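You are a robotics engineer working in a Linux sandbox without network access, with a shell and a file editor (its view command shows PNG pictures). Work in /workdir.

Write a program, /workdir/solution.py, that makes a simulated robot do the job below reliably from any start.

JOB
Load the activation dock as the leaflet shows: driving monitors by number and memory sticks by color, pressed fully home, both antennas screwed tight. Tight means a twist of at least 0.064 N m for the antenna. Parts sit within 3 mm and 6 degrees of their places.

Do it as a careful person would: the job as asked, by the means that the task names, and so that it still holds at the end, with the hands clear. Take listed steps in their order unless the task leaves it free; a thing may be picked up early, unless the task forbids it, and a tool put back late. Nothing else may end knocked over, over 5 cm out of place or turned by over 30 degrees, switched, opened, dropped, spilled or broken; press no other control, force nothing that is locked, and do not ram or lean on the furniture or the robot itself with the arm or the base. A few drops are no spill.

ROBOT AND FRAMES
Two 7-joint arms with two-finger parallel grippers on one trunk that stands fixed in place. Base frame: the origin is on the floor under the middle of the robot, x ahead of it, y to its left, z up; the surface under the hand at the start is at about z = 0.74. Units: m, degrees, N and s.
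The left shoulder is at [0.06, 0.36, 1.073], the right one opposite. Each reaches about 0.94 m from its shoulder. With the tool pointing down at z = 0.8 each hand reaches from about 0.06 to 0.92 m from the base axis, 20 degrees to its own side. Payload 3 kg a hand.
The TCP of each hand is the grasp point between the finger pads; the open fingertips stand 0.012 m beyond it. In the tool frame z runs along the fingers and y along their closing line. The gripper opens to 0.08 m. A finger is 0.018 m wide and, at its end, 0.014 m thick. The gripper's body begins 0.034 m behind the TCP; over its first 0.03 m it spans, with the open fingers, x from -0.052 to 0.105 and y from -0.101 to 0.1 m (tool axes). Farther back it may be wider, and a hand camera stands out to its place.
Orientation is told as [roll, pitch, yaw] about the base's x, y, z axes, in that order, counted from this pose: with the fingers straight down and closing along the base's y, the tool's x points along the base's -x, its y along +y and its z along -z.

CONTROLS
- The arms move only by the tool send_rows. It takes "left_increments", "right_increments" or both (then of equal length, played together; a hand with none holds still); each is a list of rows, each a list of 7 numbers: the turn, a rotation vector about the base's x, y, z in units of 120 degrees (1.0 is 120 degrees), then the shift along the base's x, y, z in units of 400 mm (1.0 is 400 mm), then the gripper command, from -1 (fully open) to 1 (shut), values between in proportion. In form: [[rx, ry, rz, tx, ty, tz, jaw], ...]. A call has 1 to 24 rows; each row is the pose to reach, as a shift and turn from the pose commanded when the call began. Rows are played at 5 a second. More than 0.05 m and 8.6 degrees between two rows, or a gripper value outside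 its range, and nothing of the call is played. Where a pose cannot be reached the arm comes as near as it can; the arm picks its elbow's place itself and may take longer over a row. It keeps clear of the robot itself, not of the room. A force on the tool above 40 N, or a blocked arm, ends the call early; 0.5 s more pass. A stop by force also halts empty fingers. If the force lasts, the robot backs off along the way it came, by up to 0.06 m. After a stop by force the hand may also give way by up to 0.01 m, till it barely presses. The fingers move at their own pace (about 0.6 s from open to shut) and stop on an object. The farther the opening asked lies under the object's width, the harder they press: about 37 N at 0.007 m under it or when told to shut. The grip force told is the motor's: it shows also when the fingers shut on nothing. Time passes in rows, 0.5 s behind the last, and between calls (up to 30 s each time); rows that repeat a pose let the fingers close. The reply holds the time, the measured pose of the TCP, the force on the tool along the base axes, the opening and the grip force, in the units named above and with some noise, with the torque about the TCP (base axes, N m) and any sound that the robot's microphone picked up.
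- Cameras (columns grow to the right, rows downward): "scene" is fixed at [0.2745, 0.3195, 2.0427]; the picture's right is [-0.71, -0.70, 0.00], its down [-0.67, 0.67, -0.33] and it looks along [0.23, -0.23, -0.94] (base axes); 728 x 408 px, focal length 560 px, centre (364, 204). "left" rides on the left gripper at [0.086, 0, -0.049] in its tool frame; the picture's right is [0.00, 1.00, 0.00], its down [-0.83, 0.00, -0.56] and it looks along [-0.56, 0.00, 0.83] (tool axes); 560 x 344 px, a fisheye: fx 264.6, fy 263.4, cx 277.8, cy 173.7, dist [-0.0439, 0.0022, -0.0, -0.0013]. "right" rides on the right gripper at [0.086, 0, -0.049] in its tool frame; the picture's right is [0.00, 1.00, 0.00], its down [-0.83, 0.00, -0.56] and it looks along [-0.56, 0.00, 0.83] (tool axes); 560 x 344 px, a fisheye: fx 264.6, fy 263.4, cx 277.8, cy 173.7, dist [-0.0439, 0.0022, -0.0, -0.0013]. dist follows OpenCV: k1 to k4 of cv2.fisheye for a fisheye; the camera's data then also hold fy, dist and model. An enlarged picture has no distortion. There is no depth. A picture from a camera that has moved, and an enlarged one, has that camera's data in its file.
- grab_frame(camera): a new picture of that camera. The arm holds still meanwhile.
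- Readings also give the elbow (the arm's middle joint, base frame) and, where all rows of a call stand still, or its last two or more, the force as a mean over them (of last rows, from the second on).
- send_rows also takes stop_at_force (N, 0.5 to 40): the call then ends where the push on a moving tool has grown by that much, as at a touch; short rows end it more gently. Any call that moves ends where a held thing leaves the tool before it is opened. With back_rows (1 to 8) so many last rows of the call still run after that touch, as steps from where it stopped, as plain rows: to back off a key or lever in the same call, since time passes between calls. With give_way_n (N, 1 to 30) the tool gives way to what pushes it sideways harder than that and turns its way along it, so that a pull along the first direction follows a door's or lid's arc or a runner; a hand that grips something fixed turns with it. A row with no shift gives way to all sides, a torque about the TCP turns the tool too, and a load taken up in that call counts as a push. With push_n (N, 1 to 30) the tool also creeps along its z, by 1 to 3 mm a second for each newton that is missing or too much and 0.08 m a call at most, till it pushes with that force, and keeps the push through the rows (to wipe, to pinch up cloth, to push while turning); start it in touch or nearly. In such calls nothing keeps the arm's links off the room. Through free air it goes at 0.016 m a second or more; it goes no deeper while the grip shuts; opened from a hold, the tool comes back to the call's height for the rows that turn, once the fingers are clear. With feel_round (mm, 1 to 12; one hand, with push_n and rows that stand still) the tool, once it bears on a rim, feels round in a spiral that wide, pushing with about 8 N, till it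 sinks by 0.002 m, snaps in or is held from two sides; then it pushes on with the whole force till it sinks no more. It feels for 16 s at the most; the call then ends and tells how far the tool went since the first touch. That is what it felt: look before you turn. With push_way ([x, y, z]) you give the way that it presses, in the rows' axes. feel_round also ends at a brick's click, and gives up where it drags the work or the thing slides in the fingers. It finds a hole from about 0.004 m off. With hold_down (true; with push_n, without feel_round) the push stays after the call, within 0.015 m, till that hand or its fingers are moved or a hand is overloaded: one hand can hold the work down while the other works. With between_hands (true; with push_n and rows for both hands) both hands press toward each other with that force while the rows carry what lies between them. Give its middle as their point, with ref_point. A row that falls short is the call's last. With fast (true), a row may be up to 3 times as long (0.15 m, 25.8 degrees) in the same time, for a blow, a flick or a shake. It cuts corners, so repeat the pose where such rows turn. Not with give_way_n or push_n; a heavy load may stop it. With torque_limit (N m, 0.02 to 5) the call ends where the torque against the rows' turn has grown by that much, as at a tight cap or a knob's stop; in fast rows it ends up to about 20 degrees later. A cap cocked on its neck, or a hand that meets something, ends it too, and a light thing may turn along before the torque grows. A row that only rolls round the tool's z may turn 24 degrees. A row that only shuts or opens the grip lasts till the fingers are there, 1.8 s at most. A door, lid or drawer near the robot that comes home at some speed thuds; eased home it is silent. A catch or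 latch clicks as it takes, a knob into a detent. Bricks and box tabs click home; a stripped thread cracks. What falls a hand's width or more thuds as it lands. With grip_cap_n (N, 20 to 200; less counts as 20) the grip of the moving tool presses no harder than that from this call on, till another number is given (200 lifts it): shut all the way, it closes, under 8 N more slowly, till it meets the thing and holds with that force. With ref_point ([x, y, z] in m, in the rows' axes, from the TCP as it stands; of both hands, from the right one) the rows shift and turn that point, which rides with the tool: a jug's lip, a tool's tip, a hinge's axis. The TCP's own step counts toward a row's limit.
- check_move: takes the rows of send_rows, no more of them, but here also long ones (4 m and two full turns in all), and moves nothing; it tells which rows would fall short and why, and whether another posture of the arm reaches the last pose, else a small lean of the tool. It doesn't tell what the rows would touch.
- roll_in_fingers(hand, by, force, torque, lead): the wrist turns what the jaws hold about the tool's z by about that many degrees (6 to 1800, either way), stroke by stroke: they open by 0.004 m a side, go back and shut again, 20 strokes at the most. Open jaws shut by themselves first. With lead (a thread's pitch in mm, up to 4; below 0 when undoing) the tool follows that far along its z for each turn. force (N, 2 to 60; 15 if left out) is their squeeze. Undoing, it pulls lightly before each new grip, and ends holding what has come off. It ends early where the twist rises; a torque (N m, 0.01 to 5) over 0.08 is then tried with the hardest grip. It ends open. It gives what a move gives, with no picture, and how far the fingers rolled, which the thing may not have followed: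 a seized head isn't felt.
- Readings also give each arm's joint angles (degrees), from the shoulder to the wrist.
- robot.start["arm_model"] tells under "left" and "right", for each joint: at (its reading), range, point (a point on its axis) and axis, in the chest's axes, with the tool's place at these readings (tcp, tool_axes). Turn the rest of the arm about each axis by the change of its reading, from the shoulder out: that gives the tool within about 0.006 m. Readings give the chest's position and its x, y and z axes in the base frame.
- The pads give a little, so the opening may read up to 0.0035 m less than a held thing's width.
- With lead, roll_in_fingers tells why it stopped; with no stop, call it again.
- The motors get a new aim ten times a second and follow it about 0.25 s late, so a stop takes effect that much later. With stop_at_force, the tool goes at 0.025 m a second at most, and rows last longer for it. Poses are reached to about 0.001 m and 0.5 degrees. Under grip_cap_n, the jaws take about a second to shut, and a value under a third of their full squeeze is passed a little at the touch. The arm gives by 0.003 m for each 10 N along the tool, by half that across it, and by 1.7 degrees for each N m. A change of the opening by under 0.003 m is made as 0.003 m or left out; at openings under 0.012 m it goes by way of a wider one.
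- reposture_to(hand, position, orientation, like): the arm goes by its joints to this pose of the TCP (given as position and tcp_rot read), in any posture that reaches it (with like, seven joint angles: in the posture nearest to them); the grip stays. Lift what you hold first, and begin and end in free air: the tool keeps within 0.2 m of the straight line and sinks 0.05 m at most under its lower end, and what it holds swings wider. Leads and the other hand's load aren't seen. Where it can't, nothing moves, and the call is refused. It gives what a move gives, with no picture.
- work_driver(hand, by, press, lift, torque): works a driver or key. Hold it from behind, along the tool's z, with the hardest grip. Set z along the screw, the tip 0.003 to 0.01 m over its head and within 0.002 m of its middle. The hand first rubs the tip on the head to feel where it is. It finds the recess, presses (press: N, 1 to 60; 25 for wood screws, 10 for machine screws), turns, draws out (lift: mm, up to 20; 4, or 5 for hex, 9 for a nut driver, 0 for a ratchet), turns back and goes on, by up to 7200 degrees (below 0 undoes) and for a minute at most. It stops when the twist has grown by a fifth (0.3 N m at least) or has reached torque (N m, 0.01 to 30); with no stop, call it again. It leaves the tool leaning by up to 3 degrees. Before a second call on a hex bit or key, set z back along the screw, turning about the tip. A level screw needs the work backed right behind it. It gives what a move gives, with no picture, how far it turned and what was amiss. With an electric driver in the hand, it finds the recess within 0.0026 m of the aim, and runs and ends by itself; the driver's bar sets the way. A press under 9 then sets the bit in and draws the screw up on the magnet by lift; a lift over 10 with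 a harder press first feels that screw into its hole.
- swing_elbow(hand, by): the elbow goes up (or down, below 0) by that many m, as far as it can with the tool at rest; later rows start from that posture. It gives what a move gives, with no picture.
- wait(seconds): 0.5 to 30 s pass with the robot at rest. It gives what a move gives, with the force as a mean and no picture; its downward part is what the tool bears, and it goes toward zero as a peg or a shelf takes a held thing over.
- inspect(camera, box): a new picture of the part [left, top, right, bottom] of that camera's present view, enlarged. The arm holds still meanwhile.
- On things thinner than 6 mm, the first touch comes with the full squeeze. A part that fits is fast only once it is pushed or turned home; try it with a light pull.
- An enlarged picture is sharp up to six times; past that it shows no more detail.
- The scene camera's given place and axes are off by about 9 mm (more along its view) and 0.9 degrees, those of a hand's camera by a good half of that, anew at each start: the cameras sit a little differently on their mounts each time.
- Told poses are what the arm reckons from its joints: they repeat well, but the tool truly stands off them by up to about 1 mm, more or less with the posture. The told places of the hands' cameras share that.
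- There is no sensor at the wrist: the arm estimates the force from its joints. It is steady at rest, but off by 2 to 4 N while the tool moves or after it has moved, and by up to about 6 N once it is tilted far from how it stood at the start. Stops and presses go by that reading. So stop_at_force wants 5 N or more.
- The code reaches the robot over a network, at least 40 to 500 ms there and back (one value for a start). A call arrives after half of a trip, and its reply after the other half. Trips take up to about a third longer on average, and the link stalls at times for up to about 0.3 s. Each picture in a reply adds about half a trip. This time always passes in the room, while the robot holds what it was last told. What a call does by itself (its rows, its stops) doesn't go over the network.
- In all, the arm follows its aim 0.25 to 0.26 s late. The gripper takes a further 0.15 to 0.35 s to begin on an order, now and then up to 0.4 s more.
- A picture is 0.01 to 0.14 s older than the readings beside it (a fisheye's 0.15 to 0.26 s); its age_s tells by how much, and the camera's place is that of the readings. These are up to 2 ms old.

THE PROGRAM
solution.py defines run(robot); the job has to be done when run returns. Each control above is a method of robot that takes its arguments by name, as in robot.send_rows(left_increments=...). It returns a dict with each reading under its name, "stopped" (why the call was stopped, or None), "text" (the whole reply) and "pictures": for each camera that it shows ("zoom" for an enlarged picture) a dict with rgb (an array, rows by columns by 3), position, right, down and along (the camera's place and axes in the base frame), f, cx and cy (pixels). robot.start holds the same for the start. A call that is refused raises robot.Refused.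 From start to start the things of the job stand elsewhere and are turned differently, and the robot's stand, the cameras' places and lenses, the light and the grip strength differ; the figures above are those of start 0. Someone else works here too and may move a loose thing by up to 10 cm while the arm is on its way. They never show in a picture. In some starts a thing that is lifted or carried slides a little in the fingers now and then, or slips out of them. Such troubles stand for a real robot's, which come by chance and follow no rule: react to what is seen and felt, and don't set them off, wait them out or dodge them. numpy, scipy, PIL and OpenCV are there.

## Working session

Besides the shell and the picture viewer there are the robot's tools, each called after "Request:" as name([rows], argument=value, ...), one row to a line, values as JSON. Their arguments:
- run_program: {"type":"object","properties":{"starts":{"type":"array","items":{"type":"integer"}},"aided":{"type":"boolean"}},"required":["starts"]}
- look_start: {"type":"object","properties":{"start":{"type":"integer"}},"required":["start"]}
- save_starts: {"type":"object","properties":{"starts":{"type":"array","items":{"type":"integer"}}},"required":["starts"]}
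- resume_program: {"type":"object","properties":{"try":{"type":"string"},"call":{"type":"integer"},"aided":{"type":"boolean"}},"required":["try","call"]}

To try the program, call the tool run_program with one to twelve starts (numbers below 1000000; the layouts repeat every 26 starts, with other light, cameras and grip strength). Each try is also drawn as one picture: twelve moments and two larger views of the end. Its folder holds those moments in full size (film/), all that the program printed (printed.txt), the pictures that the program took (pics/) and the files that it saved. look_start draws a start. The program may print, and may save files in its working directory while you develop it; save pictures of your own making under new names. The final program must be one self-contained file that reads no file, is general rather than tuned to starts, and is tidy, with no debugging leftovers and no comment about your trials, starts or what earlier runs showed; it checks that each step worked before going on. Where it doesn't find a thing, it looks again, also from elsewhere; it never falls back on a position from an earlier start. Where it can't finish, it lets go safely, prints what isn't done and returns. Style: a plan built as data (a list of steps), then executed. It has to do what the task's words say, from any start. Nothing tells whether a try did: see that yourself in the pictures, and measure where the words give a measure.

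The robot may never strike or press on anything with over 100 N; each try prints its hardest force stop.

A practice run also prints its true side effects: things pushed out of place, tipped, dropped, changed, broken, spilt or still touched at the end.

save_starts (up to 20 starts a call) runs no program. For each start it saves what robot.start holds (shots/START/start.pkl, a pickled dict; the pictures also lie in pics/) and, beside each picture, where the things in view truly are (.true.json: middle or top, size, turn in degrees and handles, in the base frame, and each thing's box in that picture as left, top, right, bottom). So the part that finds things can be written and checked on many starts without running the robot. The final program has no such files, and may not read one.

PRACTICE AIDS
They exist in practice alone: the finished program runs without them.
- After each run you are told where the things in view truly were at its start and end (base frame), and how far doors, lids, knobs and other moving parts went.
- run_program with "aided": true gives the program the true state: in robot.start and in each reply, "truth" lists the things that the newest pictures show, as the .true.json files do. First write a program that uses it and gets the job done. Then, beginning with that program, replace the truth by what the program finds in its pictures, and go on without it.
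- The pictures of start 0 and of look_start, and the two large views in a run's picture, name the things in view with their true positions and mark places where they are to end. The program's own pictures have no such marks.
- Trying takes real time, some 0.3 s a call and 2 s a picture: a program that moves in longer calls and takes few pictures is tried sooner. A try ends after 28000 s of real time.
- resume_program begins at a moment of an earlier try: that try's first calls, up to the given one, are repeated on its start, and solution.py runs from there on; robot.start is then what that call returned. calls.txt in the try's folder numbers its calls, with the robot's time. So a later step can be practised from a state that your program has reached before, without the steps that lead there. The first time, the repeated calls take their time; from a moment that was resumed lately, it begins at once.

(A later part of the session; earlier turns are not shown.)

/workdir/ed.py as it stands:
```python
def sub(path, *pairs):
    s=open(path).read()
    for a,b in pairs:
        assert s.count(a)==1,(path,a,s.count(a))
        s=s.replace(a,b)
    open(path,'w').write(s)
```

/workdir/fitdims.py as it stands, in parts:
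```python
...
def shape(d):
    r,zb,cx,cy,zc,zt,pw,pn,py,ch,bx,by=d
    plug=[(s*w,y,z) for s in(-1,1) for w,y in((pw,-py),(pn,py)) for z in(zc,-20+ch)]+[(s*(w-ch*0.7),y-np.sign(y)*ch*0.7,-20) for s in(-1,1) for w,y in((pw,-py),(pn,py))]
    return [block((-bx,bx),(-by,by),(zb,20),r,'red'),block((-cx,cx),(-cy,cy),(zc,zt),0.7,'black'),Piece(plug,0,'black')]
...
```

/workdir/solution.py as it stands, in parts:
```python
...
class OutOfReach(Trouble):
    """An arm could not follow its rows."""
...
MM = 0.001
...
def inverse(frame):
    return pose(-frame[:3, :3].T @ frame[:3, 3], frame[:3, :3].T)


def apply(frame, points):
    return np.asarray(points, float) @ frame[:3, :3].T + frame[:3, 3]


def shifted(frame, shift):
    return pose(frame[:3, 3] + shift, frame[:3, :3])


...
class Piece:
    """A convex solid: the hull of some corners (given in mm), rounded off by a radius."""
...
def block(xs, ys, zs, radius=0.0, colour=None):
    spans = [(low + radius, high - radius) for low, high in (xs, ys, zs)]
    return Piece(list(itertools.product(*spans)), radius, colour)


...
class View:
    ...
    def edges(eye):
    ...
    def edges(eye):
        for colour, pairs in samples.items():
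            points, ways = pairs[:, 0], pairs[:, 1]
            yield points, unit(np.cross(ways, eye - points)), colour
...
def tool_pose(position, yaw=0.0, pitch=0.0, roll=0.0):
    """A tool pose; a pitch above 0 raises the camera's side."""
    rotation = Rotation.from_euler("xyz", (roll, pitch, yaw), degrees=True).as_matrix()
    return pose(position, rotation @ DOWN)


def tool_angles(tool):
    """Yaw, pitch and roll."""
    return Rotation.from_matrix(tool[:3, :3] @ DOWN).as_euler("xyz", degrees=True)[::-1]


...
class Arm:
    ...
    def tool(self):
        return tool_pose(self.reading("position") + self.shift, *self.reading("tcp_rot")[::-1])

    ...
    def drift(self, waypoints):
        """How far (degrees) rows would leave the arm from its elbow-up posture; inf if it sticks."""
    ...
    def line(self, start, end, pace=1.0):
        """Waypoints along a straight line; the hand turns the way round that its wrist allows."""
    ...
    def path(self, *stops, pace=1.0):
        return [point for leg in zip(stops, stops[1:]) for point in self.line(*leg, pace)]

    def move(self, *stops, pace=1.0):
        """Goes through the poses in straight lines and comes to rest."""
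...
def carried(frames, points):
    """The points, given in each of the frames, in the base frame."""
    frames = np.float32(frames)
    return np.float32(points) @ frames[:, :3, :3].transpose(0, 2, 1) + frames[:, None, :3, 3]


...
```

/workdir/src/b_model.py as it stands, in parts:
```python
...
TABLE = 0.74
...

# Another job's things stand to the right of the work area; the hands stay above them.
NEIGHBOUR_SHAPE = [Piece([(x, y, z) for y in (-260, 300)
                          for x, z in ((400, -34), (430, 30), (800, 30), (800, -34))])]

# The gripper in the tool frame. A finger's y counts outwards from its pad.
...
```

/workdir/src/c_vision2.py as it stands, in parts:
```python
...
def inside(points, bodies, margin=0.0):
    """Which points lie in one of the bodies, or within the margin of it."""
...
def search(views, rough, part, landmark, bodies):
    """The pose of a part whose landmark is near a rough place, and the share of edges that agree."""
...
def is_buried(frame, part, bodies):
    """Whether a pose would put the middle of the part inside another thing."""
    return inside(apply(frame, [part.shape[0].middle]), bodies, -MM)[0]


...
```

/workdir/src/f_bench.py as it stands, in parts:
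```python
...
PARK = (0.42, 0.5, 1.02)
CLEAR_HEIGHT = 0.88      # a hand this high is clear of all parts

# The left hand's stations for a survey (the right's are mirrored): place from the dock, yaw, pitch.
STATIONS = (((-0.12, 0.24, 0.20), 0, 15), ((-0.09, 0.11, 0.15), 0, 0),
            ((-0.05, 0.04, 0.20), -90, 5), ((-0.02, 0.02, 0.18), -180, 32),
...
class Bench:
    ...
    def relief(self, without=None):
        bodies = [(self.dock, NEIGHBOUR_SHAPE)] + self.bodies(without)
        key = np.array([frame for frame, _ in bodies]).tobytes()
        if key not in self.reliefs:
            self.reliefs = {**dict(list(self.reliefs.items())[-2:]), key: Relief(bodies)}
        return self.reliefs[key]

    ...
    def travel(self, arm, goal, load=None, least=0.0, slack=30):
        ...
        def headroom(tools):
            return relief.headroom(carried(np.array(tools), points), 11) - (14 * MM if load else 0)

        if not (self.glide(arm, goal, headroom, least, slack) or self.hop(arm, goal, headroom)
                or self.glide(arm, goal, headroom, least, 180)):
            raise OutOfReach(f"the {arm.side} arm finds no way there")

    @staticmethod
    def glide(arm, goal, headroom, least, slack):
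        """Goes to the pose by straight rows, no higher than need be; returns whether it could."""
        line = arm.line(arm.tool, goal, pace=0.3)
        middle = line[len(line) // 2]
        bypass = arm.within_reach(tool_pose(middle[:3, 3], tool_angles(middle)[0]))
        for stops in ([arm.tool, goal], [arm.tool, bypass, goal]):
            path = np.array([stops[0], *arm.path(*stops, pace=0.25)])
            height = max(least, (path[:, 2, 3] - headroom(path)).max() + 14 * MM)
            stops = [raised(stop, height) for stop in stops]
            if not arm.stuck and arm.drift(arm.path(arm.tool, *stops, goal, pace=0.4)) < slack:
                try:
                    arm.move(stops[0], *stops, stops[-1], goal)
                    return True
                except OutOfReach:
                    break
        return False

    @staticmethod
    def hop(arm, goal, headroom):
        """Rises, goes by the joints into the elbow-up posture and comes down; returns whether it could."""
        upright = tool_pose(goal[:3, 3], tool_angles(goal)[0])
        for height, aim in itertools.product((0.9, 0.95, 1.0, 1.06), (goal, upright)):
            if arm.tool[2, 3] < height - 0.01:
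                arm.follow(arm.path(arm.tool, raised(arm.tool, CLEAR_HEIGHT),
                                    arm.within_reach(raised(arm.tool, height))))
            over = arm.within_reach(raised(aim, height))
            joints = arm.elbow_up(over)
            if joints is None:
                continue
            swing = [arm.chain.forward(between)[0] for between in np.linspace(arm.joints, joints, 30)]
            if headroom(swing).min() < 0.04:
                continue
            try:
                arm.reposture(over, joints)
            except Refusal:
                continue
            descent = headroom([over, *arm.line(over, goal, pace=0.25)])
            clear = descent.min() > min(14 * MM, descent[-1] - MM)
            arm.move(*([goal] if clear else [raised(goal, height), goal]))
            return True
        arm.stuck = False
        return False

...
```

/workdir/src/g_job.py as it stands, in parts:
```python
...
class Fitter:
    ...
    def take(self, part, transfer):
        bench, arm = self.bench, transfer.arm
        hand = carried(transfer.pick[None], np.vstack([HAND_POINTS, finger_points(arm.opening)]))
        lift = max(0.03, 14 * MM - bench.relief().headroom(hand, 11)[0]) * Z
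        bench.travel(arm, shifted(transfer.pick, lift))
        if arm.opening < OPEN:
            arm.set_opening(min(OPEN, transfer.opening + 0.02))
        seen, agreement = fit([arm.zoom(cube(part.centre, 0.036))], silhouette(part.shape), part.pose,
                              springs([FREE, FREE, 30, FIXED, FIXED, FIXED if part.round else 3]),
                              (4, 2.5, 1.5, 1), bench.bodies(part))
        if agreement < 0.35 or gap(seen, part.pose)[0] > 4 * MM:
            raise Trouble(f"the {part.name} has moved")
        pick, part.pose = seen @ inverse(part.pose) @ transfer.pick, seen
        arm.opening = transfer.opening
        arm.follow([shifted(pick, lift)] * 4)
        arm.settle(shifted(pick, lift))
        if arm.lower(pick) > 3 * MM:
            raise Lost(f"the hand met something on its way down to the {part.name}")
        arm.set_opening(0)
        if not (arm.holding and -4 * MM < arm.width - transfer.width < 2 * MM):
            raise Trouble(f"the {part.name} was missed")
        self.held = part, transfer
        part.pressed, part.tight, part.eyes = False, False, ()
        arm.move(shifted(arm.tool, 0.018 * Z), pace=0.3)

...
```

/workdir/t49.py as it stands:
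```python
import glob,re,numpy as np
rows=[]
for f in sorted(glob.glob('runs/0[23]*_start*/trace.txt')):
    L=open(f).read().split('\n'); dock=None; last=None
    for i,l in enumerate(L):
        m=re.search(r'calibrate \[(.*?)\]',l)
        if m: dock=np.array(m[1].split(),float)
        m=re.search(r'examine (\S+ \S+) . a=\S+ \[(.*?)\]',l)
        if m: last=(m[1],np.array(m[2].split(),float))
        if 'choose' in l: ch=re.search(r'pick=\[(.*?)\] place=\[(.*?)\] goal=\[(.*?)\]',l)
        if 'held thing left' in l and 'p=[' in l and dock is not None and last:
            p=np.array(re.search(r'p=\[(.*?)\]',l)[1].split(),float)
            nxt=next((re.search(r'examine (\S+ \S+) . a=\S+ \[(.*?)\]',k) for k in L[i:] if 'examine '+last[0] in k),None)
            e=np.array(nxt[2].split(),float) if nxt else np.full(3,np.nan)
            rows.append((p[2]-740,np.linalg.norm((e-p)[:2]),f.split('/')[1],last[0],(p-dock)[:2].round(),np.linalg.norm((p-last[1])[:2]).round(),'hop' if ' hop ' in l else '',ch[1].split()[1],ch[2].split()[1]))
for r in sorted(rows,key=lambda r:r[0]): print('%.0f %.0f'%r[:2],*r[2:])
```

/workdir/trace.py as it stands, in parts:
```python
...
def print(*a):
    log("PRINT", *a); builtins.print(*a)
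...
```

```bash
cd /workdir; python3 t49.py | cut -c1-150; cat > t51.py <<'E'
import glob,re,numpy as np
n=h=0
for f in sorted(glob.glob('runs/0[23]*_start*/trace.txt')):
    L=open(f).read().split('\n'); held=False
    for l in L:
        if 'choose' in l: n+=1; ch=l
        m=re.search(r' hop . .* w=([\d.]+)',l)
        if m and 5<float(m[1])<50 and f>'runs/024':
            h+=1; print(f.split('/')[1], l[:110]); print('      ',ch[:150])
print(n,h)
E
python3 t51.py | tail -80
```

```text
37 5 033_start140 monitor 4 [-189.   74.] 204.0  4. 4.
38 16 026_start89 monitor 1 [-115.  -55.] 18.0  52. -38.
43 52 032_start135 monitor 1 [-176. -169.] 71.0  0. -0.
45 12 026_start102 monitor 1 [-146. -151.] 12.0  -28. 62.
47 53 032_start130 monitor 4 [-170.   38.] 0.0  0. 0.
54 4 032_start130 monitor 4 [-172.   35.] 87.0  -28. 62.
59 48 029_start105 monitor 3 [-174.  -43.] 39.0  -32. 58.
63 4 032_start131 monitor 2 [ 66. 221.] 4.0  24. 24.
64 36 024_start75 monitor 2 [-176.  -29.] 51.0  -32. 58.
66 35 029_start111 monitor 4 [-174.   42.] 50.0  -32. 58.
68 77 029_start111 monitor 4 [-178.   26.] 15.0  -28. 62.
76 21 022_start6 monitor 2 [-174.  -56.] 16.0  0. 0.
77 39 022_start13 monitor 1 [-154.  -73.] 44.0  0. -0.
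78 39 022_start23 monitor 6 [-92. -58.] 14.0  0. 0.
78 17 022_start13 monitor 2 [-4. -7.] 169.0  0. 0.
78 106 022_start6 monitor 1 [-30.  10.] 219.0  0. 0.
84 27 024_start61 monitor 1 [33. 71.] 272.0  0. -0.
84 23 024_start73 monitor 6 [  -6. -211.] 23.0  0. 0.
85 87 024_start53 monitor 6 [-107. -179.] 49.0  0. 0.
85 97 024_start58 monitor 1 [-173. -125.] 23.0  0. 0.
85 13 024_start58 monitor 1 [34. 69.] 258.0  0. -0.
90 56 029_start117 monitor 1 [-94.   1.] 87.0  0. -0.
90 99 032_start131 monitor 4 [-145.   92.] 47.0  0. 0.
90 nan 026_start89 monitor 4 [-179.   80.] 11.0  8. 8.
91 60 026_start92 monitor 1 [-140.   11.] 31.0  0. 0.
91 48 029_start113 monitor 1 [-91. -12.] 121.0  0. -0.
91 111 032_start130 monitor 4 [-147.   29.] 26.0  8. 8.
91 69 029_start116 monitor 4 [-163.   43.] 8.0  0. -0.
91 161 029_start111 monitor 4 [-69.  63.] 104.0  0. -0.
93 12 029_start111 monitor 3 [ 100. -148.] 30.0  24. 24.
93 46 029_start107 monitor 1 [-0. 64.] 170.0  -16. -16.
93 4 029_start117 monitor 6 [-33. -70.] 0.0  0. -0.
94 43 029_start107 monitor 1 [-82.  20.] 97.0  -16. -16.
95 21 024_start55 monitor 3 [ 30. -70.] 211.0  16. 16.
95 41 033_start146 monitor 1 [33. 71.] 259.0  -8. -8.
97 1 024_start58 pink stick [ -34. -126.] 416.0  -8. -8.
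100 39 024_start75 monitor 2 [-127.  -44.] 89.0  8. 8.
100 144 024_start55 monitor 2 [-73.  20.] 99.0  24. 24.
102 528 024_start75 right antenna [  63. -253.] 35.0  -8. -8.
104 139 022_start12 monitor 5 [-56. 101.] 130.0  0. -0.
105 94 029_start107 monitor 2 [-170.   41.] 294.0  0. 0.
106 25 033_start144 monitor 2 [108. 157.] 2.0  4. 4.
108 72 032_start135 right antenna [  44. -154.] 88.0  0. 0.
110 31 029_start106 monitor 3 [109. -16.] 6.0  8. 8.
111 56 033_start142 monitor 3 [  -7. -167.] 56.0  -24. -24.
115 5 024_start75 monitor 5 [-70. 233.] 5.0  0. -0.
117 68 026_start93 monitor 5 [-23. 188.] 27.0  0. 0.
118 13 033_start139 monitor 2 [100. 194.] 12.0  -8. -8.
119 7 032_start137 monitor 5 [-42. 219.] 6.0  0. 0.
120 68 029_start106 monitor 3 [117. -44.] 8.0  20. 20.
135 6 032_start137 monitor 3 [-173.  -34.] 8.0  52. -38.
147 185 033_start145 monitor 1 [-200. -106.] 17.0  -28. 62.
157 30 032_start9029 monitor 3 [-176.  -42.] 6.0 hop 52. -38.
       [418 c219] choose r c=4.5 w=46/60 pick=[119.7  52. ] place=[ 90. -38.] goal=[562.6   5.  760. ] at=[-0.   9.  14.5] cpu0
032_start9029 [523 c275]       hop l  p=[562.7 -51.6 900.4] ang=[-90.1 -37.7   0.1] F=[ 0.  -0.6 -1.3] Mz=0.140 w=24.0 dq [-
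       [504 c264] choose l c=3.3 w=24/38 pick=[-114.3   52. ] place=[-90. -38.] goal=[562.6 -55.  760. ] at=[ 3.   0.  14.5] cpu1
032_start9029 [664 c361]       hop l  p=[701.7 105.2 900.2] ang=[-80.1  -0.1   0.1] F=[-1.1 -1.1 -0.8] Mz=-0.050 w=40.0 dq [
       [622 c336] choose l c=0.6 w=24/38 pick=[60.3  8. ] place=[-90.   8.] goal=[699.7 114.9 782. ] at=[-0.  -0.   8.5] cpu0
032_start9029 [820 c460]       hop r  p=[661.9 172.5 899.9] ang=[-179.7   28.     0.1] F=[ 1.7 -1.7 -0.1] Mz=0.210 w=24.0 dq
       [778 c433] choose r c=3.7 w=9/23 pick=[-106.5   32. ] place=[-90.  32.] goal=[699.8 172.9 787. ] at=[-3. -0. 18.] cpu0
033_start139 [117 c55]       hop l  p=[548.8  21.8 900.7] ang=[-120.   -37.9   -0.1] F=[-1.5 -2.7 -0.9] Mz=0.220 w=46.0 dq 
       [91 c42] choose l c=4.7 w=46/60 pick=[-122.9   52. ] place=[-120.  -38.] goal=[544.   14.1 760. ] at=[-0.   9.  14.5] cpu1
033_start140 [581 c296]       hop r  p=[764.1 -72.8 900.2] ang=[-39.7 -11.9  -0.3] F=[-0.3 -1.1 -0.6] Mz=0.040 w=40.1 dq [-
       [542 c272] choose r c=1.8 w=24/38 pick=[60. 32.] place=[-89.8  32. ] goal=[766.4 -74.9 782. ] at=[-0.   0.  11.5] cpu0
033_start141 [133 c54]       hop l  p=[512.2  13.7 899.6] ang=[-90.4 -37.9   0.2] F=[-1.4 -0.5  0.3] Mz=0.220 w=45.1 dq [-1
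       [105 c44] choose l c=4.9 w=46/60 pick=[-164.6   52. ] place=[-90. -38.] goal=[512.8   4.8 760. ] at=[-0.   9.  17.5] cpu1
033_start141 [375 c169]       hop l  p=[493.2 -85.6 899.9] ang=[-89.7 -37.9  -0.3] F=[-1.3 -1.   0.3] Mz=0.240 w=45.1 dq [-
       [343 c155] choose l c=4.6 w=46/60 pick=[-149.8   52. ] place=[-90. -38.] goal=[492.9 -95.3 760. ] at=[-0.   9.  14.5] cpu0
033_start141 [493 c228]       hop l  p=[492.8 140.  900.4] ang=[-89.9 -33.7   0. ] F=[-1.3 -1.2  0.5] Mz=0.060 w=45.4 dq [-
       [463 c215] choose l c=5.7 w=46/60 pick=[-21.7  56. ] place=[-90. -34.] goal=[492.7 124.7 760. ] at=[-0.  15.   5.5] cpu1
033_start141 [1024 c452]       hop l  p=[715.6 173.3 950.3] ang=[180.    0.1   0. ] F=[ 0.7 -0.1 -0.2] Mz=-0.110 w=21.1 dq 
       [832 c405] choose l c=0.0 w=13/27 pick=[-128.6    0. ] place=[-149.9    0. ] goal=[725.6 173.  807. ] at=[ 0. -0.  2.] cpu2
033_start142 [214 c110]       hop l  p=[589.6  65.9 900.2] ang=[-30. -20.   0.] F=[ 1.1  1.3 -2.1] Mz=-0.140 w=39.7 dq [-2.
       [190 c102] choose l c=10.8 w=40/54 pick=[-25.9 -20. ] place=[-30. -20.] goal=[592.7  64.7 752. ] at=[ 3.  6. -0.] cpu10
033_start142 [288 c153]       hop r  p=[612.8  95.6 900.3] ang=[ 90.1 -37.8  -0.4] F=[-0.5  0.7 -3.2] Mz=-0.140 w=45.1 dq [
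       [260 c140] choose r c=4.4 w=46/60 pick=[163.5  52. ] place=[ 90. -38.] goal=[612.8 104.7 760. ] at=[-0.  -9.  14.5] cpu0
033_start142 [619 c331]       hop l  p=[608.6 192.6 899.9] ang=[-60.2 -38.    0.3] F=[ 1.1 -0.8 -1.4] Mz=0.030 w=46.1 dq [ 
       [599 c320] choose l c=4.4 w=46/60 pick=[-120.4   52. ] place=[-60. -38.] goal=[613.  184.7 760. ] at=[ 0.   9.  14.5] cpu1
033_start143 [199 c83]       hop r  p=[440.6 -79.7 900.6] ang=[120.3  62.    0.1] F=[-1.2 -1.  -0.9] Mz=0.120 w=46.1 dq [-1
       [174 c74] choose r c=4.7 w=46/60 pick=[ 66.2 -28. ] place=[120.  62.] goal=[443.2 -84.5 760. ] at=[ 0.   5.7 17.5] cpu1
033_start143 [1005 c451]       hop l  p=[666.2 123.7 950.4] ang=[180.   0.   0.] F=[-1.  -0.3 -1.2] Mz=-0.080 w=21.6 dq [ 0
       [821 c409] choose l c=0.0 w=13/27 pick=[-142.7    0. ] place=[-149.9    0. ] goal=[676.  123.7 807. ] at=[0. 0. 2.] cpu2
033_start143 [1066 c485]       hop r  p=[ 676.6 -135.3  950.2] ang=[ 99.8 -12.3   0.1] F=[-3.1 -1.7  0.2] Mz=-0.250 w=27.9 
       [1028 c463] choose r c=0.0 w=13/27 pick=[86.2  0. ] place=[110.1   0. ] goal=[ 676.2 -132.3  807. ] at=[-0.  0.  2.] cpu2
033_start144 [334 c168]       hop l  p=[ 493.4 -105.9  899.9] ang=[-89.4 -41.9  -0.4] F=[-0.9  0.3 -0.5] Mz=0.030 w=45.2 dq
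       [309 c155] choose l c=8.2 w=46/60 pick=[85.1 48. ] place=[-90. -42.] goal=[ 493.  -114.9  760. ] at=[-0.   9.  20.5] cpu0
033_start144 [467 c244]       hop r  p=[ 513.1 -107.4  900. ] ang=[ 90.2 -38.1  -0.1] F=[-2.7  0.7 -0.7] Mz=-0.170 w=45.2 d
       [448 c233] choose r c=5.0 w=46/60 pick=[119.8  52. ] place=[ 90. -38.] goal=[513. -95. 760.] at=[-0.  12.  14.5] cpu0
033_start144 [557 c298]       hop l  p=[507.6 -25.6 900.3] ang=[-119.8   65.7    0.4] F=[ 0.2  2.1 -0.6] Mz=-0.140 w=45.2 d
       [532 c287] choose l c=5.6 w=46/60 pick=[-124.  -24.] place=[-120.   66.] goal=[513.1 -15.  760. ] at=[ 0.  12.  17.5] cpu1
033_start145 [808 c328]       hop l  p=[463.9  93.5 900.3] ang=[-89.7 -38.1  -0.4] F=[ 0.  -0.1 -2.7] Mz=0.070 w=45.2 dq [-
       [783 c318] choose l c=4.6 w=46/60 pick=[14.6 52. ] place=[-90. -38.] goal=[462.9  84.6 760. ] at=[ 0.   9.  14.5] cpu1
033_start145 [1320 c564]       hop l  p=[679.  173.4 950.2] ang=[-160.2  -12.    -0.1] F=[ 0.4 -0.2 -1.1] Mz=0.060 w=21.5 d
       [1136 c518] choose l c=0.0 w=13/27 pick=[-79.3   0. ] place=[-90.   0.] goal=[675.9 172.5 807. ] at=[0. 0. 2.] cpu2
033_start146 [118 c56]       hop r  p=[542.9 -70.1 900. ] ang=[ 90.3 -37.9  -0.1] F=[-2.  -1.3 -0.8] Mz=-0.380 w=45.2 dq [-
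       [94 c43] choose r c=5.5 w=46/60 pick=[37.9 52. ] place=[ 90. -38.] goal=[542.6 -64.6 760. ] at=[ 0.   6.  17.5] cpu1
033_start146 [374 c177]       hop r  p=[538.3 -41.9 900.2] ang=[149.5  62.   -0.4] F=[ 1.4 -3.5  1.3] Mz=0.410 w=46.1 dq [-
       [347 c163] choose r c=4.1 w=46/60 pick=[ 89.9 -28. ] place=[150.  62.] goal=[542.6 -44.6 760. ] at=[-0.   5.3 17.5] cpu1
033_start146 [526 c253]       hop r  p=[539.6 -79.8 899.7] ang=[120.1  58.1   0.1] F=[ 1.  -3.1 -0.9] Mz=0.280 w=46.1 dq [-
       [502 c240] choose r c=4.7 w=46/60 pick=[ 60. -32.] place=[120.  58.] goal=[542.6 -84.6 760. ] at=[ 0.   5.6 14.5] cpu1
033_start146 [591 c291]       hop r  p=[763.  -72.4 899.7] ang=[-39.9 -12.    0. ] F=[-0.2 -2.2  1.1] Mz=0.080 w=39.1 dq [ 
       [544 c264] choose r c=1.8 w=24/38 pick=[30. 32.] place=[-90.  32.] goal=[765.6 -74.6 782. ] at=[ 0.   0.  11.5] cpu0
033_start146 [633 c315]       hop r  p=[542.9 -53.9 900.4] ang=[ 90.1 -38.   -0.1] F=[-1.5 -1.5 -1.1] Mz=-0.150 w=46.1 dq [
       [609 c302] choose r c=4.6 w=46/60 pick=[166.2  52. ] place=[ 90. -38.] goal=[542.6 -44.6 760. ] at=[-0.   9.  14.5] cpu1
033_start147 [114 c53]       hop l  p=[513.   60.5 899.9] ang=[-89.8 -37.9  -0.3] F=[ 0.3 -0.5 -0.6] Mz=0.020 w=45.6 dq [-4
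       [88 c41] choose l c=5.7 w=46/60 pick=[-115.   52.] place=[-90. -38.] goal=[512.9  44.9 760. ] at=[ 0.  15.   8.5] cpu1
033_start147 [314 c160]       hop r  p=[512.8  -4.4 899.5] ang=[ 89.9 -38.    0.1] F=[-1.   0.8 -1.4] Mz=-0.010 w=46.1 dq [
       [295 c152] choose r c=4.5 w=46/60 pick=[120.2  52. ] place=[ 90. -38.] goal=[512.9   4.9 760. ] at=[-0.   9.  14.5] cpu1
033_start147 [410 c220]       hop r  p=[497.7 177.2 900.3] ang=[120.3 -37.9  -0.2] F=[-2.  -0.1 -1.8] Mz=-0.250 w=45.6 dq [
       [389 c207] choose r c=4.8 w=46/60 pick=[168.  52.] place=[120. -38.] goal=[492.9 184.9 760. ] at=[-0.   9.  14.5] cpu1
033_start147 [892 c448]       hop l  p=[728.7 173.4 950. ] ang=[-160.  -12.    0.] F=[-0.1 -0.3 -1. ] Mz=0.020 w=21.6 dq [-
       [717 c402] choose l c=0.0 w=13/27 pick=[-20.7   0. ] place=[-30.  -0.] goal=[725.9 172.9 807. ] at=[0. 0. 2.] cpu2
033_start148 [118 c51]       hop l  p=[463.5  16.1 900.2] ang=[-90.  -37.8  -0.3] F=[ 0.8  0.  -1.2] Mz=-0.030 w=45.2 dq [-
       [90 c41] choose l c=4.9 w=46/60 pick=[-170.4   52. ] place=[-90. -38.] goal=[463.5   4.4 760. ] at=[ 0.  12.  14.5] cpu1
033_start148 [254 c119]       hop l  p=[463.4  53.  900.2] ang=[-89.7 -37.9  -0.2] F=[ 0.7  0.4 -0.8] Mz=0.080 w=46.0 dq [-
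       [232 c108] choose l c=4.6 w=46/60 pick=[-119.9   52. ] place=[-90. -38.] goal=[463.5  44.4 760. ] at=[ 0.   9.  14.5] cpu1
033_start148 [525 c262]       hop r  p=[463.6  75.5 899.6] ang=[ 90.2 -37.9  -0.1] F=[ 0.2  0.3 -0.8] Mz=-0.110 w=46.0 dq [
       [496 c247] choose r c=4.4 w=46/60 pick=[158.4  52. ] place=[ 90. -38.] goal=[463.4  84.4 760. ] at=[ 0.   9.  14.5] cpu1
033_start148 [1024 c482]       hop l  p=[679.3 173.4 949.9] ang=[-160.2  -11.7    0. ] F=[-0.2 -0.7 -0.8] Mz=-0.030 w=21.7 
       [846 c441] choose l c=0.0 w=13/27 pick=[28.8  0. ] place=[10.1  0. ] goal=[676.2 172.8 807. ] at=[ 0. -0.  2.] cpu2
033_start148 [1230 c540]       hop l  p=[652.4 -74.1 950.1] ang=[159.8  15.2   0. ] F=[0.7 0.1 0.2] Mz=-0.180 w=20.1 dq [-2
       [1048 c494] choose r c=0.0 w=13/27 pick=[28.9  0. ] place=[50.1 -0. ] goal=[676.7 -83.2 807. ] at=[ 0. -0.  2.] cpu2
033_start149 [373 c200]       hop r  p=[ 580.7 -269.8  899.9] ang=[120.4  62.2   0.3] F=[ 0.2 -1.  -2.4] Mz=0.220 w=46.1 dq
       [351 c187] choose r c=4.1 w=46/60 pick=[ 89.6 -28. ] place=[120.  62.] goal=[ 582.8 -274.8  760. ] at=[ 0.   5.5 17.5] cpu1
033_start149 [570 c310]       hop r  p=[698.6  12.9 900.7] ang=[ 79.9 -12.   -0.1] F=[-0.4 -1.1  0.7] Mz=-0.220 w=40.1 dq [
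       [518 c280] choose r c=0.3 w=24/38 pick=[-29.9   0. ] place=[90.1 -0. ] goal=[699.4  15.3 782. ] at=[-0.  -0.   8.5] cpu0
033_start150 [107 c52]       hop r  p=[562.3 -20.  900.2] ang=[ 89.9 -37.7   0.1] F=[-1.9 -0.5  1. ] Mz=-0.220 w=45.6 dq [-
       [87 c41] choose r c=6.8 w=46/60 pick=[-31.6  52. ] place=[ 90. -38.] goal=[561.9  -4.9 760. ] at=[-0.  15.   8.5] cpu1
033_start150 [312 c164]       hop r  p=[762.6  -6.6 900.6] ang=[ 39.8 -12.1   0. ] F=[-0.2 -0.6  0.5] Mz=0.010 w=39.1 dq [-
       [269 c138] choose r c=2.3 w=24/38 pick=[-30.2  -8. ] place=[90.2 -8. ] goal=[764.9  -4.3 782. ] at=[-0.  -0.   8.5] cpu0
033_start150 [451 c236]       hop r  p=[764.5 -78.1 900.5] ang=[ 80.  -11.9   0.1] F=[-0.4  0.1  0.9] Mz=-0.100 w=39.1 dq [
       [414 c216] choose r c=1.1 w=24/38 pick=[-29.9   0. ] place=[90.2 -0. ] goal=[765.1 -74.3 782. ] at=[-0.   0.   8.5] cpu0
1266 219
```

```bash
cd /workdir; cp -r src /tmp/src_033; cat > /tmp/e1.py <<'E'
from ed import sub
sub('src/b_model.py', ('''# Another job's things stand to the right of the work area; the hands stay above them.
NEIGHBOUR_SHAPE = [Piece([(x, y, z) for y in (-260, 300)
                          for x, z in ((400, -34), (430, 30), (800, 30), (800, -34))])]
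''', '''# In the dock's frame: another job's things and its leaflet on the right, a counter at the back left.
SURROUNDINGS = [Piece([(x, y, z) for y in (-260, 300)
                       for x, z in ((400, -34), (430, 30), (800, 30), (800, -34))]),
                Piece([(x, y, z) for x in (470, 800) for y, z in ((160, -34), (355, 235), (355, -34))]),
                block((-600, -340), (198, 450), (-34, 125))]
TABLE_CORNER = np.array([-335, -250]) * MM      # at the front left, in the dock's frame
'''))
sub('src/c_vision2.py', ('''    """Whether a pose would put the middle of the part inside another thing."""
    return inside(apply(frame, [part.shape[0].middle]), bodies, -MM)[0]
''', '''    """Whether a pose would put the middle of the part inside the table or another thing."""
    middle = apply(frame, [part.shape[0].middle])
    return middle[0, 2] < TABLE or inside(middle, bodies, -MM)[0]
'''))
sub('src/f_bench.py', ('NEIGHBOUR_SHAPE', 'SURROUNDINGS'),
('''CLEAR_HEIGHT = 0.88      # a hand this high is clear of all parts
''', '''CLEAR_HEIGHT = 0.88      # a hand this high is clear of all parts
CLEARANCE = 14 * MM      # under a travelling hand; twice that with a load
EDGE_MARGIN = 0.17       # a part that falls this far from the table's edges stays on the table
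'''),
('''            return relief.headroom(carried(np.array(tools), points), 11) - (14 * MM if load else 0)

        if not (self.glide(arm, goal, headroom, least, slack) or self.hop(arm, goal, headroom)
                or self.glide(arm, goal, headroom, least, 180)):
            raise OutOfReach(f"the {arm.side} arm finds no way there")
''', '''            return relief.headroom(carried(np.array(tools), points), 11) - (CLEARANCE if load else 0)

        if load:
            self.draw_in(arm, headroom)
        if not (self.glide(arm, goal, headroom, least, slack)
                or self.hop(arm, goal, headroom, self.inward(goal) if load else 0)
                or self.glide(arm, goal, headroom, least, 180)):
            raise OutOfReach(f"the {arm.side} arm finds no way there")

    def inward(self, tool):
        """The shift that takes a pose well away from the table's edges."""
        spot = apply(inverse(self.dock), tool[:3, 3])[:2]
        return self.dock[:3, :2] @ np.maximum(0, TABLE_CORNER + EDGE_MARGIN - spot)

    def draw_in(self, arm, headroom):
        """Brings a load in from the table's edges before it is lifted high, as far as the way is clear."""
        inward = self.inward(arm.tool)
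        distance = np.linalg.norm(inward)
        start = shifted(arm.tool, max(0, CLEARANCE - headroom([arm.tool])[0]) * Z)
        for share, slope in itertools.product((1, 0.7, 0.4), (0.3, 0.7, 1.1)):
            end = shifted(start, share * (inward + slope * distance * Z))
            if (share * distance > 0.02 and headroom(arm.line(start, end, pace=0.15)).min() > CLEARANCE
                    and np.isfinite(arm.drift(arm.path(arm.tool, start, end, pace=0.4)))):
                arm.move(start, start, end)
                return
'''),
('''.max() + 14 * MM)
            stops''', '''.max() + CLEARANCE)
            stops'''),
('''    def hop(arm, goal, headroom):
        """Rises, goes by the joints into the elbow-up posture and comes down; returns whether it could."""
        upright = tool_pose(goal[:3, 3], tool_angles(goal)[0])
        for height, aim in itertools.product((0.9, 0.95, 1.0, 1.06), (goal, upright)):
''', '''    def hop(arm, goal, headroom, aside):
        """Rises, goes by the joints into the elbow-up posture and comes down; returns whether it could."""
        aims = (shifted(goal, aside), goal, tool_pose(goal[:3, 3], tool_angles(goal)[0]))
        for height, aim in itertools.product((0.9, 0.95, 1.0, 1.06), aims):
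'''),
('min(14 * MM, descent[-1] - MM)', 'min(CLEARANCE, descent[-1] - MM)'))
sub('src/g_job.py', ('lift = max(0.03, 14 * MM - bench', 'lift = max(0.03, CLEARANCE - bench'))
E
python3 - < /tmp/e1.py; grep -n "NEIGHBOUR" *.py src/*.py | grep -v solution.py; awk 'length>110' src/*.py; cat fake.py; cat t38.py | head -60
```

```text
t14.py:10:    fixed=[(dock,DOCK_SHAPE+NEIGHBOUR_SHAPE)]; parts=[]
import dev
from t14 import *
from collections import Counter
class Ref(Exception): pass
class Rob:
    Refused=Ref
    def __init__(s,layout,sgn,slip,seed):
        s.start=load(layout); s.rd={k:v for k,v in s.start.items() if k!='pictures'}; s.t=0; s.C=Counter(); s.rng=np.random.default_rng(seed); s.slip=slip
        s.ch={a:Chain(s.start['arm_model'][a],s.start['chest position']) for a in('left','right')}
        s.q={a:np.radians(s.start[a+'_joint angles']) for a in s.ch}; s.cmd={a:s.ch[a].forward(s.q[a])[0] for a in s.ch}
        s.w={a:0.08 for a in s.ch}; s.held=None; s.dock,s.fixed,s.parts=scene(layout,sgn); s.true={p:p.pose for p in s.parts}; s.low=9; s.log=[]; s.countdown=None
    def out(s,text='',stopped=None,**k):
        for a in s.ch:
            T=s.ch[a].forward(s.q[a])[0]; h=bool(s.held and s.held[0]==a)
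            s.rd.update({a+'_position':T[:3,3],a+'_tcp_rot':tool_angles(T)[::-1],a+'_joint angles':np.degrees(s.q[a]),a+'_width':s.w[a],a+'_grasp_force':20*h})
        s.t+=0.3; return {**s.rd,'time_s':s.t,'text':text,'stopped':stopped,**k}
    def links(s,a):
        c=s.ch[a]; q=s.q[a]; fr=np.eye(4); P=[]
        for p,ax,d in zip(c.points,c.axes,q-c.zero):
            P.append(apply(fr,p)); R=turn(ax,np.degrees(d)); fr=fr@pose(p-R@p,R)
        P=np.array(P); pts=np.array([P[3],P[4],(P[3]+P[4])/2]); 
        over=np.array([s.rel.under(p+np.array([[0,0,0],[.04,0,0],[-.04,0,0],[0,.04,0],[0,-.04,0]]),11).max() if p[0]>s.dock[0,3]-0.31 else 0.3 for p in pts])
        return (pts[:,2]-0.07-over).min()
    def drop(s,p,near):
        rel=Relief(s.fixed+[(f,q.shape) for q,f in s.true.items() if q is not p])
        for k in range(2000):
            att=[turn(X,90),turn(X,-90),turn(X,90),turn(Y,90),np.eye(3)][s.rng.integers(5 if p.number else 4 if not p.round else 2)]
            f=pose(near+s.rng.normal(0,0.02+k*1e-4,3),turn(Z,s.rng.uniform(0,360))@att); pts=apply(f,surface_of(p.shape,3*MM))
            base=rel.under(f[:3,3],0); f[2,3]+=base-pts[:,2].min(); pts=apply(f,surface_of(p.shape,3*MM))
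            if base<0.7745 and rel.headroom(pts,1)>-0.2*MM and f[0,3]>s.dock[0,3]-0.25 and f[1,3]<s.dock[1,3]+0.33: s.true[p]=f; return
    def send_rows(s,**k):
        a='left' if 'left_increments' in k else 'right'; rows=np.array(k[a+'_increments']); c=s.ch[a]; base=s.cmd[a]; text=''; s.C['rows']+=1
        d=np.diff(np.vstack([np.zeros(7),rows]),axis=0)
        if (np.linalg.norm(d[:,3:6],axis=1)*0.4>0.05).any() or (np.degrees(((RR:=Rotation.from_rotvec(np.radians(120*np.vstack([np.zeros(3),rows[:,:3]]))))[1:]*RR[:-1].inv()).magnitude())>8.6).any(): s.C['REFUSED']+=1; raise Ref('row steps')
        for r in rows:
            G=nudged(base,np.r_[r[3:6]*0.4,np.radians(r[:3]*120)]); s.cmd[a]=G; s.t+=0.2
            for _ in range(2): s.q[a]=np.clip(s.q[a]+c.step(s.q[a],G),*c.ranges.T)
            T=c.forward(s.q[a])[0]
            if gap(T,G)[0]>0.005 or gap(T,G)[1]>2: text='out of reach'
            if s.held and s.countdown is not None and len(rows)>8:
                s.countdown-=1
                if s.countdown<0:
                    p=s.held[1]; s.held=None; s.countdown=None; s.drop(p,T[:3,3]); s.cmd[a]=T; s.C['slip']+=1; return s.out(stopped='the held thing left the tool')
        s.low=min(s.low,s.links(a)); o=(1-rows[-1,6])/2*0.08; s.t+=0.5; s.C['short']+=bool(text)
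        if s.held and s.held[0]==a:
            if o>s.w[a]+0.002:
                p=s.held[1]; f=T@s.held[2]; s.held=None; s.w[a]=o
                if gap(f,p.home)[0]<0.02: s.true[p]=f if not p.round else shifted(p.home,0.004*Z*(not s.screwing)); s.true[p]=p.home if not p.round else s.true[p]
                elif np.abs(f[2,:3]).max()>0.98 and (p.number or abs(f[2,2])<0.5): s.true[p]=f
                else: s.drop(p,f[:3,3])
        else:
            if o<s.w[a]-0.003 and s.want and np.linalg.norm(s.true[s.want[0]][:3,3]-T[:3,3])<0.03 and o<s.want[1]:
                p=s.want[0]; s.held=(a,p,inverse(T)@s.true[p]); s.w[a]=s.want[1]; s.countdown=s.rng.integers(2,10) if s.rng.random()<s.slip and not s.screwing else None
            else: s.w[a]=o
        if 'push_n' in k: text+=' snap'
        return s.out(text)
    def reposture_to(s,hand,position,orientation,like):
        G=tool_pose(position,*orientation[::-1]); q=np.radians(like); c=s.ch[hand]
        for _ in range(4): q=q+c.step(q,G)
        P=np.array([c.forward(x)[0][:3,3] for x in np.linspace(s.q[hand],q,30)]); u=P[-1]-P[0]; t=np.clip((P-P[0])@u/(u@u+1e-9),0,1)
        if np.linalg.norm(P-P[0]-t[:,None]*u,axis=1).max()>0.2 or P[:,2].min()<min(P[0,2],P[-1,2])-0.05: s.C['hopref']+=1; raise Ref('swing')
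        s.q[hand]=q; s.cmd[hand]=G; s.t+=3; s.C['hop'+'L'*bool(s.held)]+=1; return s.out()
    def roll_in_fingers(s,**k): s.t+=5; return s.out(stopped='twist',**{'fingers rolled':10})
def simulate(layout,sgn,slip,seed):
    r=Rob(layout,sgn,slip,seed); r.want=None; r.screwing=False; msgs=[]
    dev.print=lambda *a:msgs.append(str(a[0]))
    b=Bench(r,r.parts); f=Fitter(b); b.dock=r.dock; r.rel=Relief(r.fixed)
    for a in b.arms: a.offsets=[np.zeros(3)]; b.park(a)
    b.readings.update(r.out())
    class V: pass
    def zoom(s,*a): v=V(); v.tool=s.tool; v.eye=(s.tool@CAMERA)[:3,3]; return v
    Arm.zoom=Arm.snap=zoom
    def survey(views=None):
        for a in sorted(b.arms,key=lambda a:a is not b.active): b.tour(a)
        b.surveys+=1; r.t+=15
        for p in r.parts: p.pose=r.true[p]
    b.survey=survey
    dev.fit=lambda views,m,start,*a:(start,1.0)
    dev.refine=lambda views,st,p,bodies:(r.true[p],1.0 if gap(st,r.true[p])[0]<0.035 else 0)
    dev.search=lambda views,c,p,bodies:(p.pose,0)
    dev.slid_pose=lambda v,p,e,*a:e; dev.read_number=lambda views,fr:(cur[0].number,fr); dev.plug_end=lambda v,fr,*a:fr
    survey(); b.fixtures={i:x for i,x in enumerate(r.fixed)}
    take=f.take; so=f.screw_on
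    def tk(p,t): r.want=(p,t.width); r.screwing=False; r.C['pick']+=1; take(p,t)
    def sc(p): r.want=(p,0.013); r.screwing=True; so(p); r.true[p]=p.home; p.tight=True
    f.take=tk; f.screw_on=sc; cur=[None]
    for rnd in range(2):
        for p in r.parts: cur[0]=p; f.install(p)
    miss=[p for p in r.parts if p not in b.done]
    return r,b,miss,msgs
if __name__=='__main__':
    sgn,slip=int(sys.argv[1]),float(sys.argv[2]); seed=int(sys.argv[3])
    for s in (map(int,sys.argv[4:]) if len(sys.argv)>4 else range(26)):
        t0=time.time(); r,b,miss,msgs=simulate(s,sgn,slip,seed*100+s)
        print(s,'t%.0f'%r.t,'low%.0f'%(r.low*1000),*[f'{k}{v}' for k,v in r.C.items() if v and k!='rows'],[p.name for p in miss] or '',dict(Counter(m[:45] for m in msgs if 'slipped' not in m)) or '',flush=True)
        for p in miss: pickle.dump((s,r.parts.index(p),r.dock,r.fixed,r.parts),open(f'/tmp/miss_{s}_{sgn}_{seed}_{r.parts.index(p)}.pkl','wb'))
# monitors moved by up to 10 cm, or upside down: can the planner get them home?
from t30 import *
seed=int(sys.argv[1]); mode=sys.argv[2]; rng=np.random.default_rng(seed); n=bad=0
for s in range(26):
    dock,fixed,parts=scene(s,1 if seed%2 else -1)
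    for i,p in enumerate(parts[:6]):
        if p.centre[2]>0.765 and mode=='m' or mode=='u' and i!=(s+seed)%6: continue
        p0=p.pose; others=[(q.home if j<i else q.pose,q.shape) for j,q in enumerate(parts) if q is not p]; rel=Relief(fixed+others)
        for k in range(3000):
            if mode=='m':
                f=shifted(p0,turn(Z,rng.uniform(0,360))@X*rng.uniform(0.05,0.1))
            else:
                u=rng.random(); f=pose(p0[:3,3]*u+(1-u)*p.home[:3,3]+rng.normal(0,0.03,3),turn(Z,rng.uniform(0,360))@turn(X,180)); f[2,3]=rel.under(f[:3,3],0)+0.02
                if f[2,3]>0.7945: continue
            if rel.headroom(apply(f,surface_of(p.shape,3*MM)),3)>-1*MM and f[0,3]>dock[0,3]-0.23 and f[1,3]<dock[1,3]+0.31: break
        p.pose=f; t0=time.time(); o=solve(p,rel,dock); n+=1; fail=o[-1]=='NONE' or len(o)==6; bad+=fail
        if fail or len(sys.argv)>3: print(s,p.name,(f[:3,3]*1000).round().astype(int),(apply(inverse(dock),f[:3,3])*1000).round().astype(int),'up',f[2,:3].round(),'>'.join(o),'%.0fs'%(time.time()-t0),flush=True)
        if fail: pickle.dump((dock,fixed,others,p,f),open(f'/tmp/no_{mode}{seed}_{s}_{i}.pkl','wb'))
        p.pose=p0
print(bad,'of',n)
```

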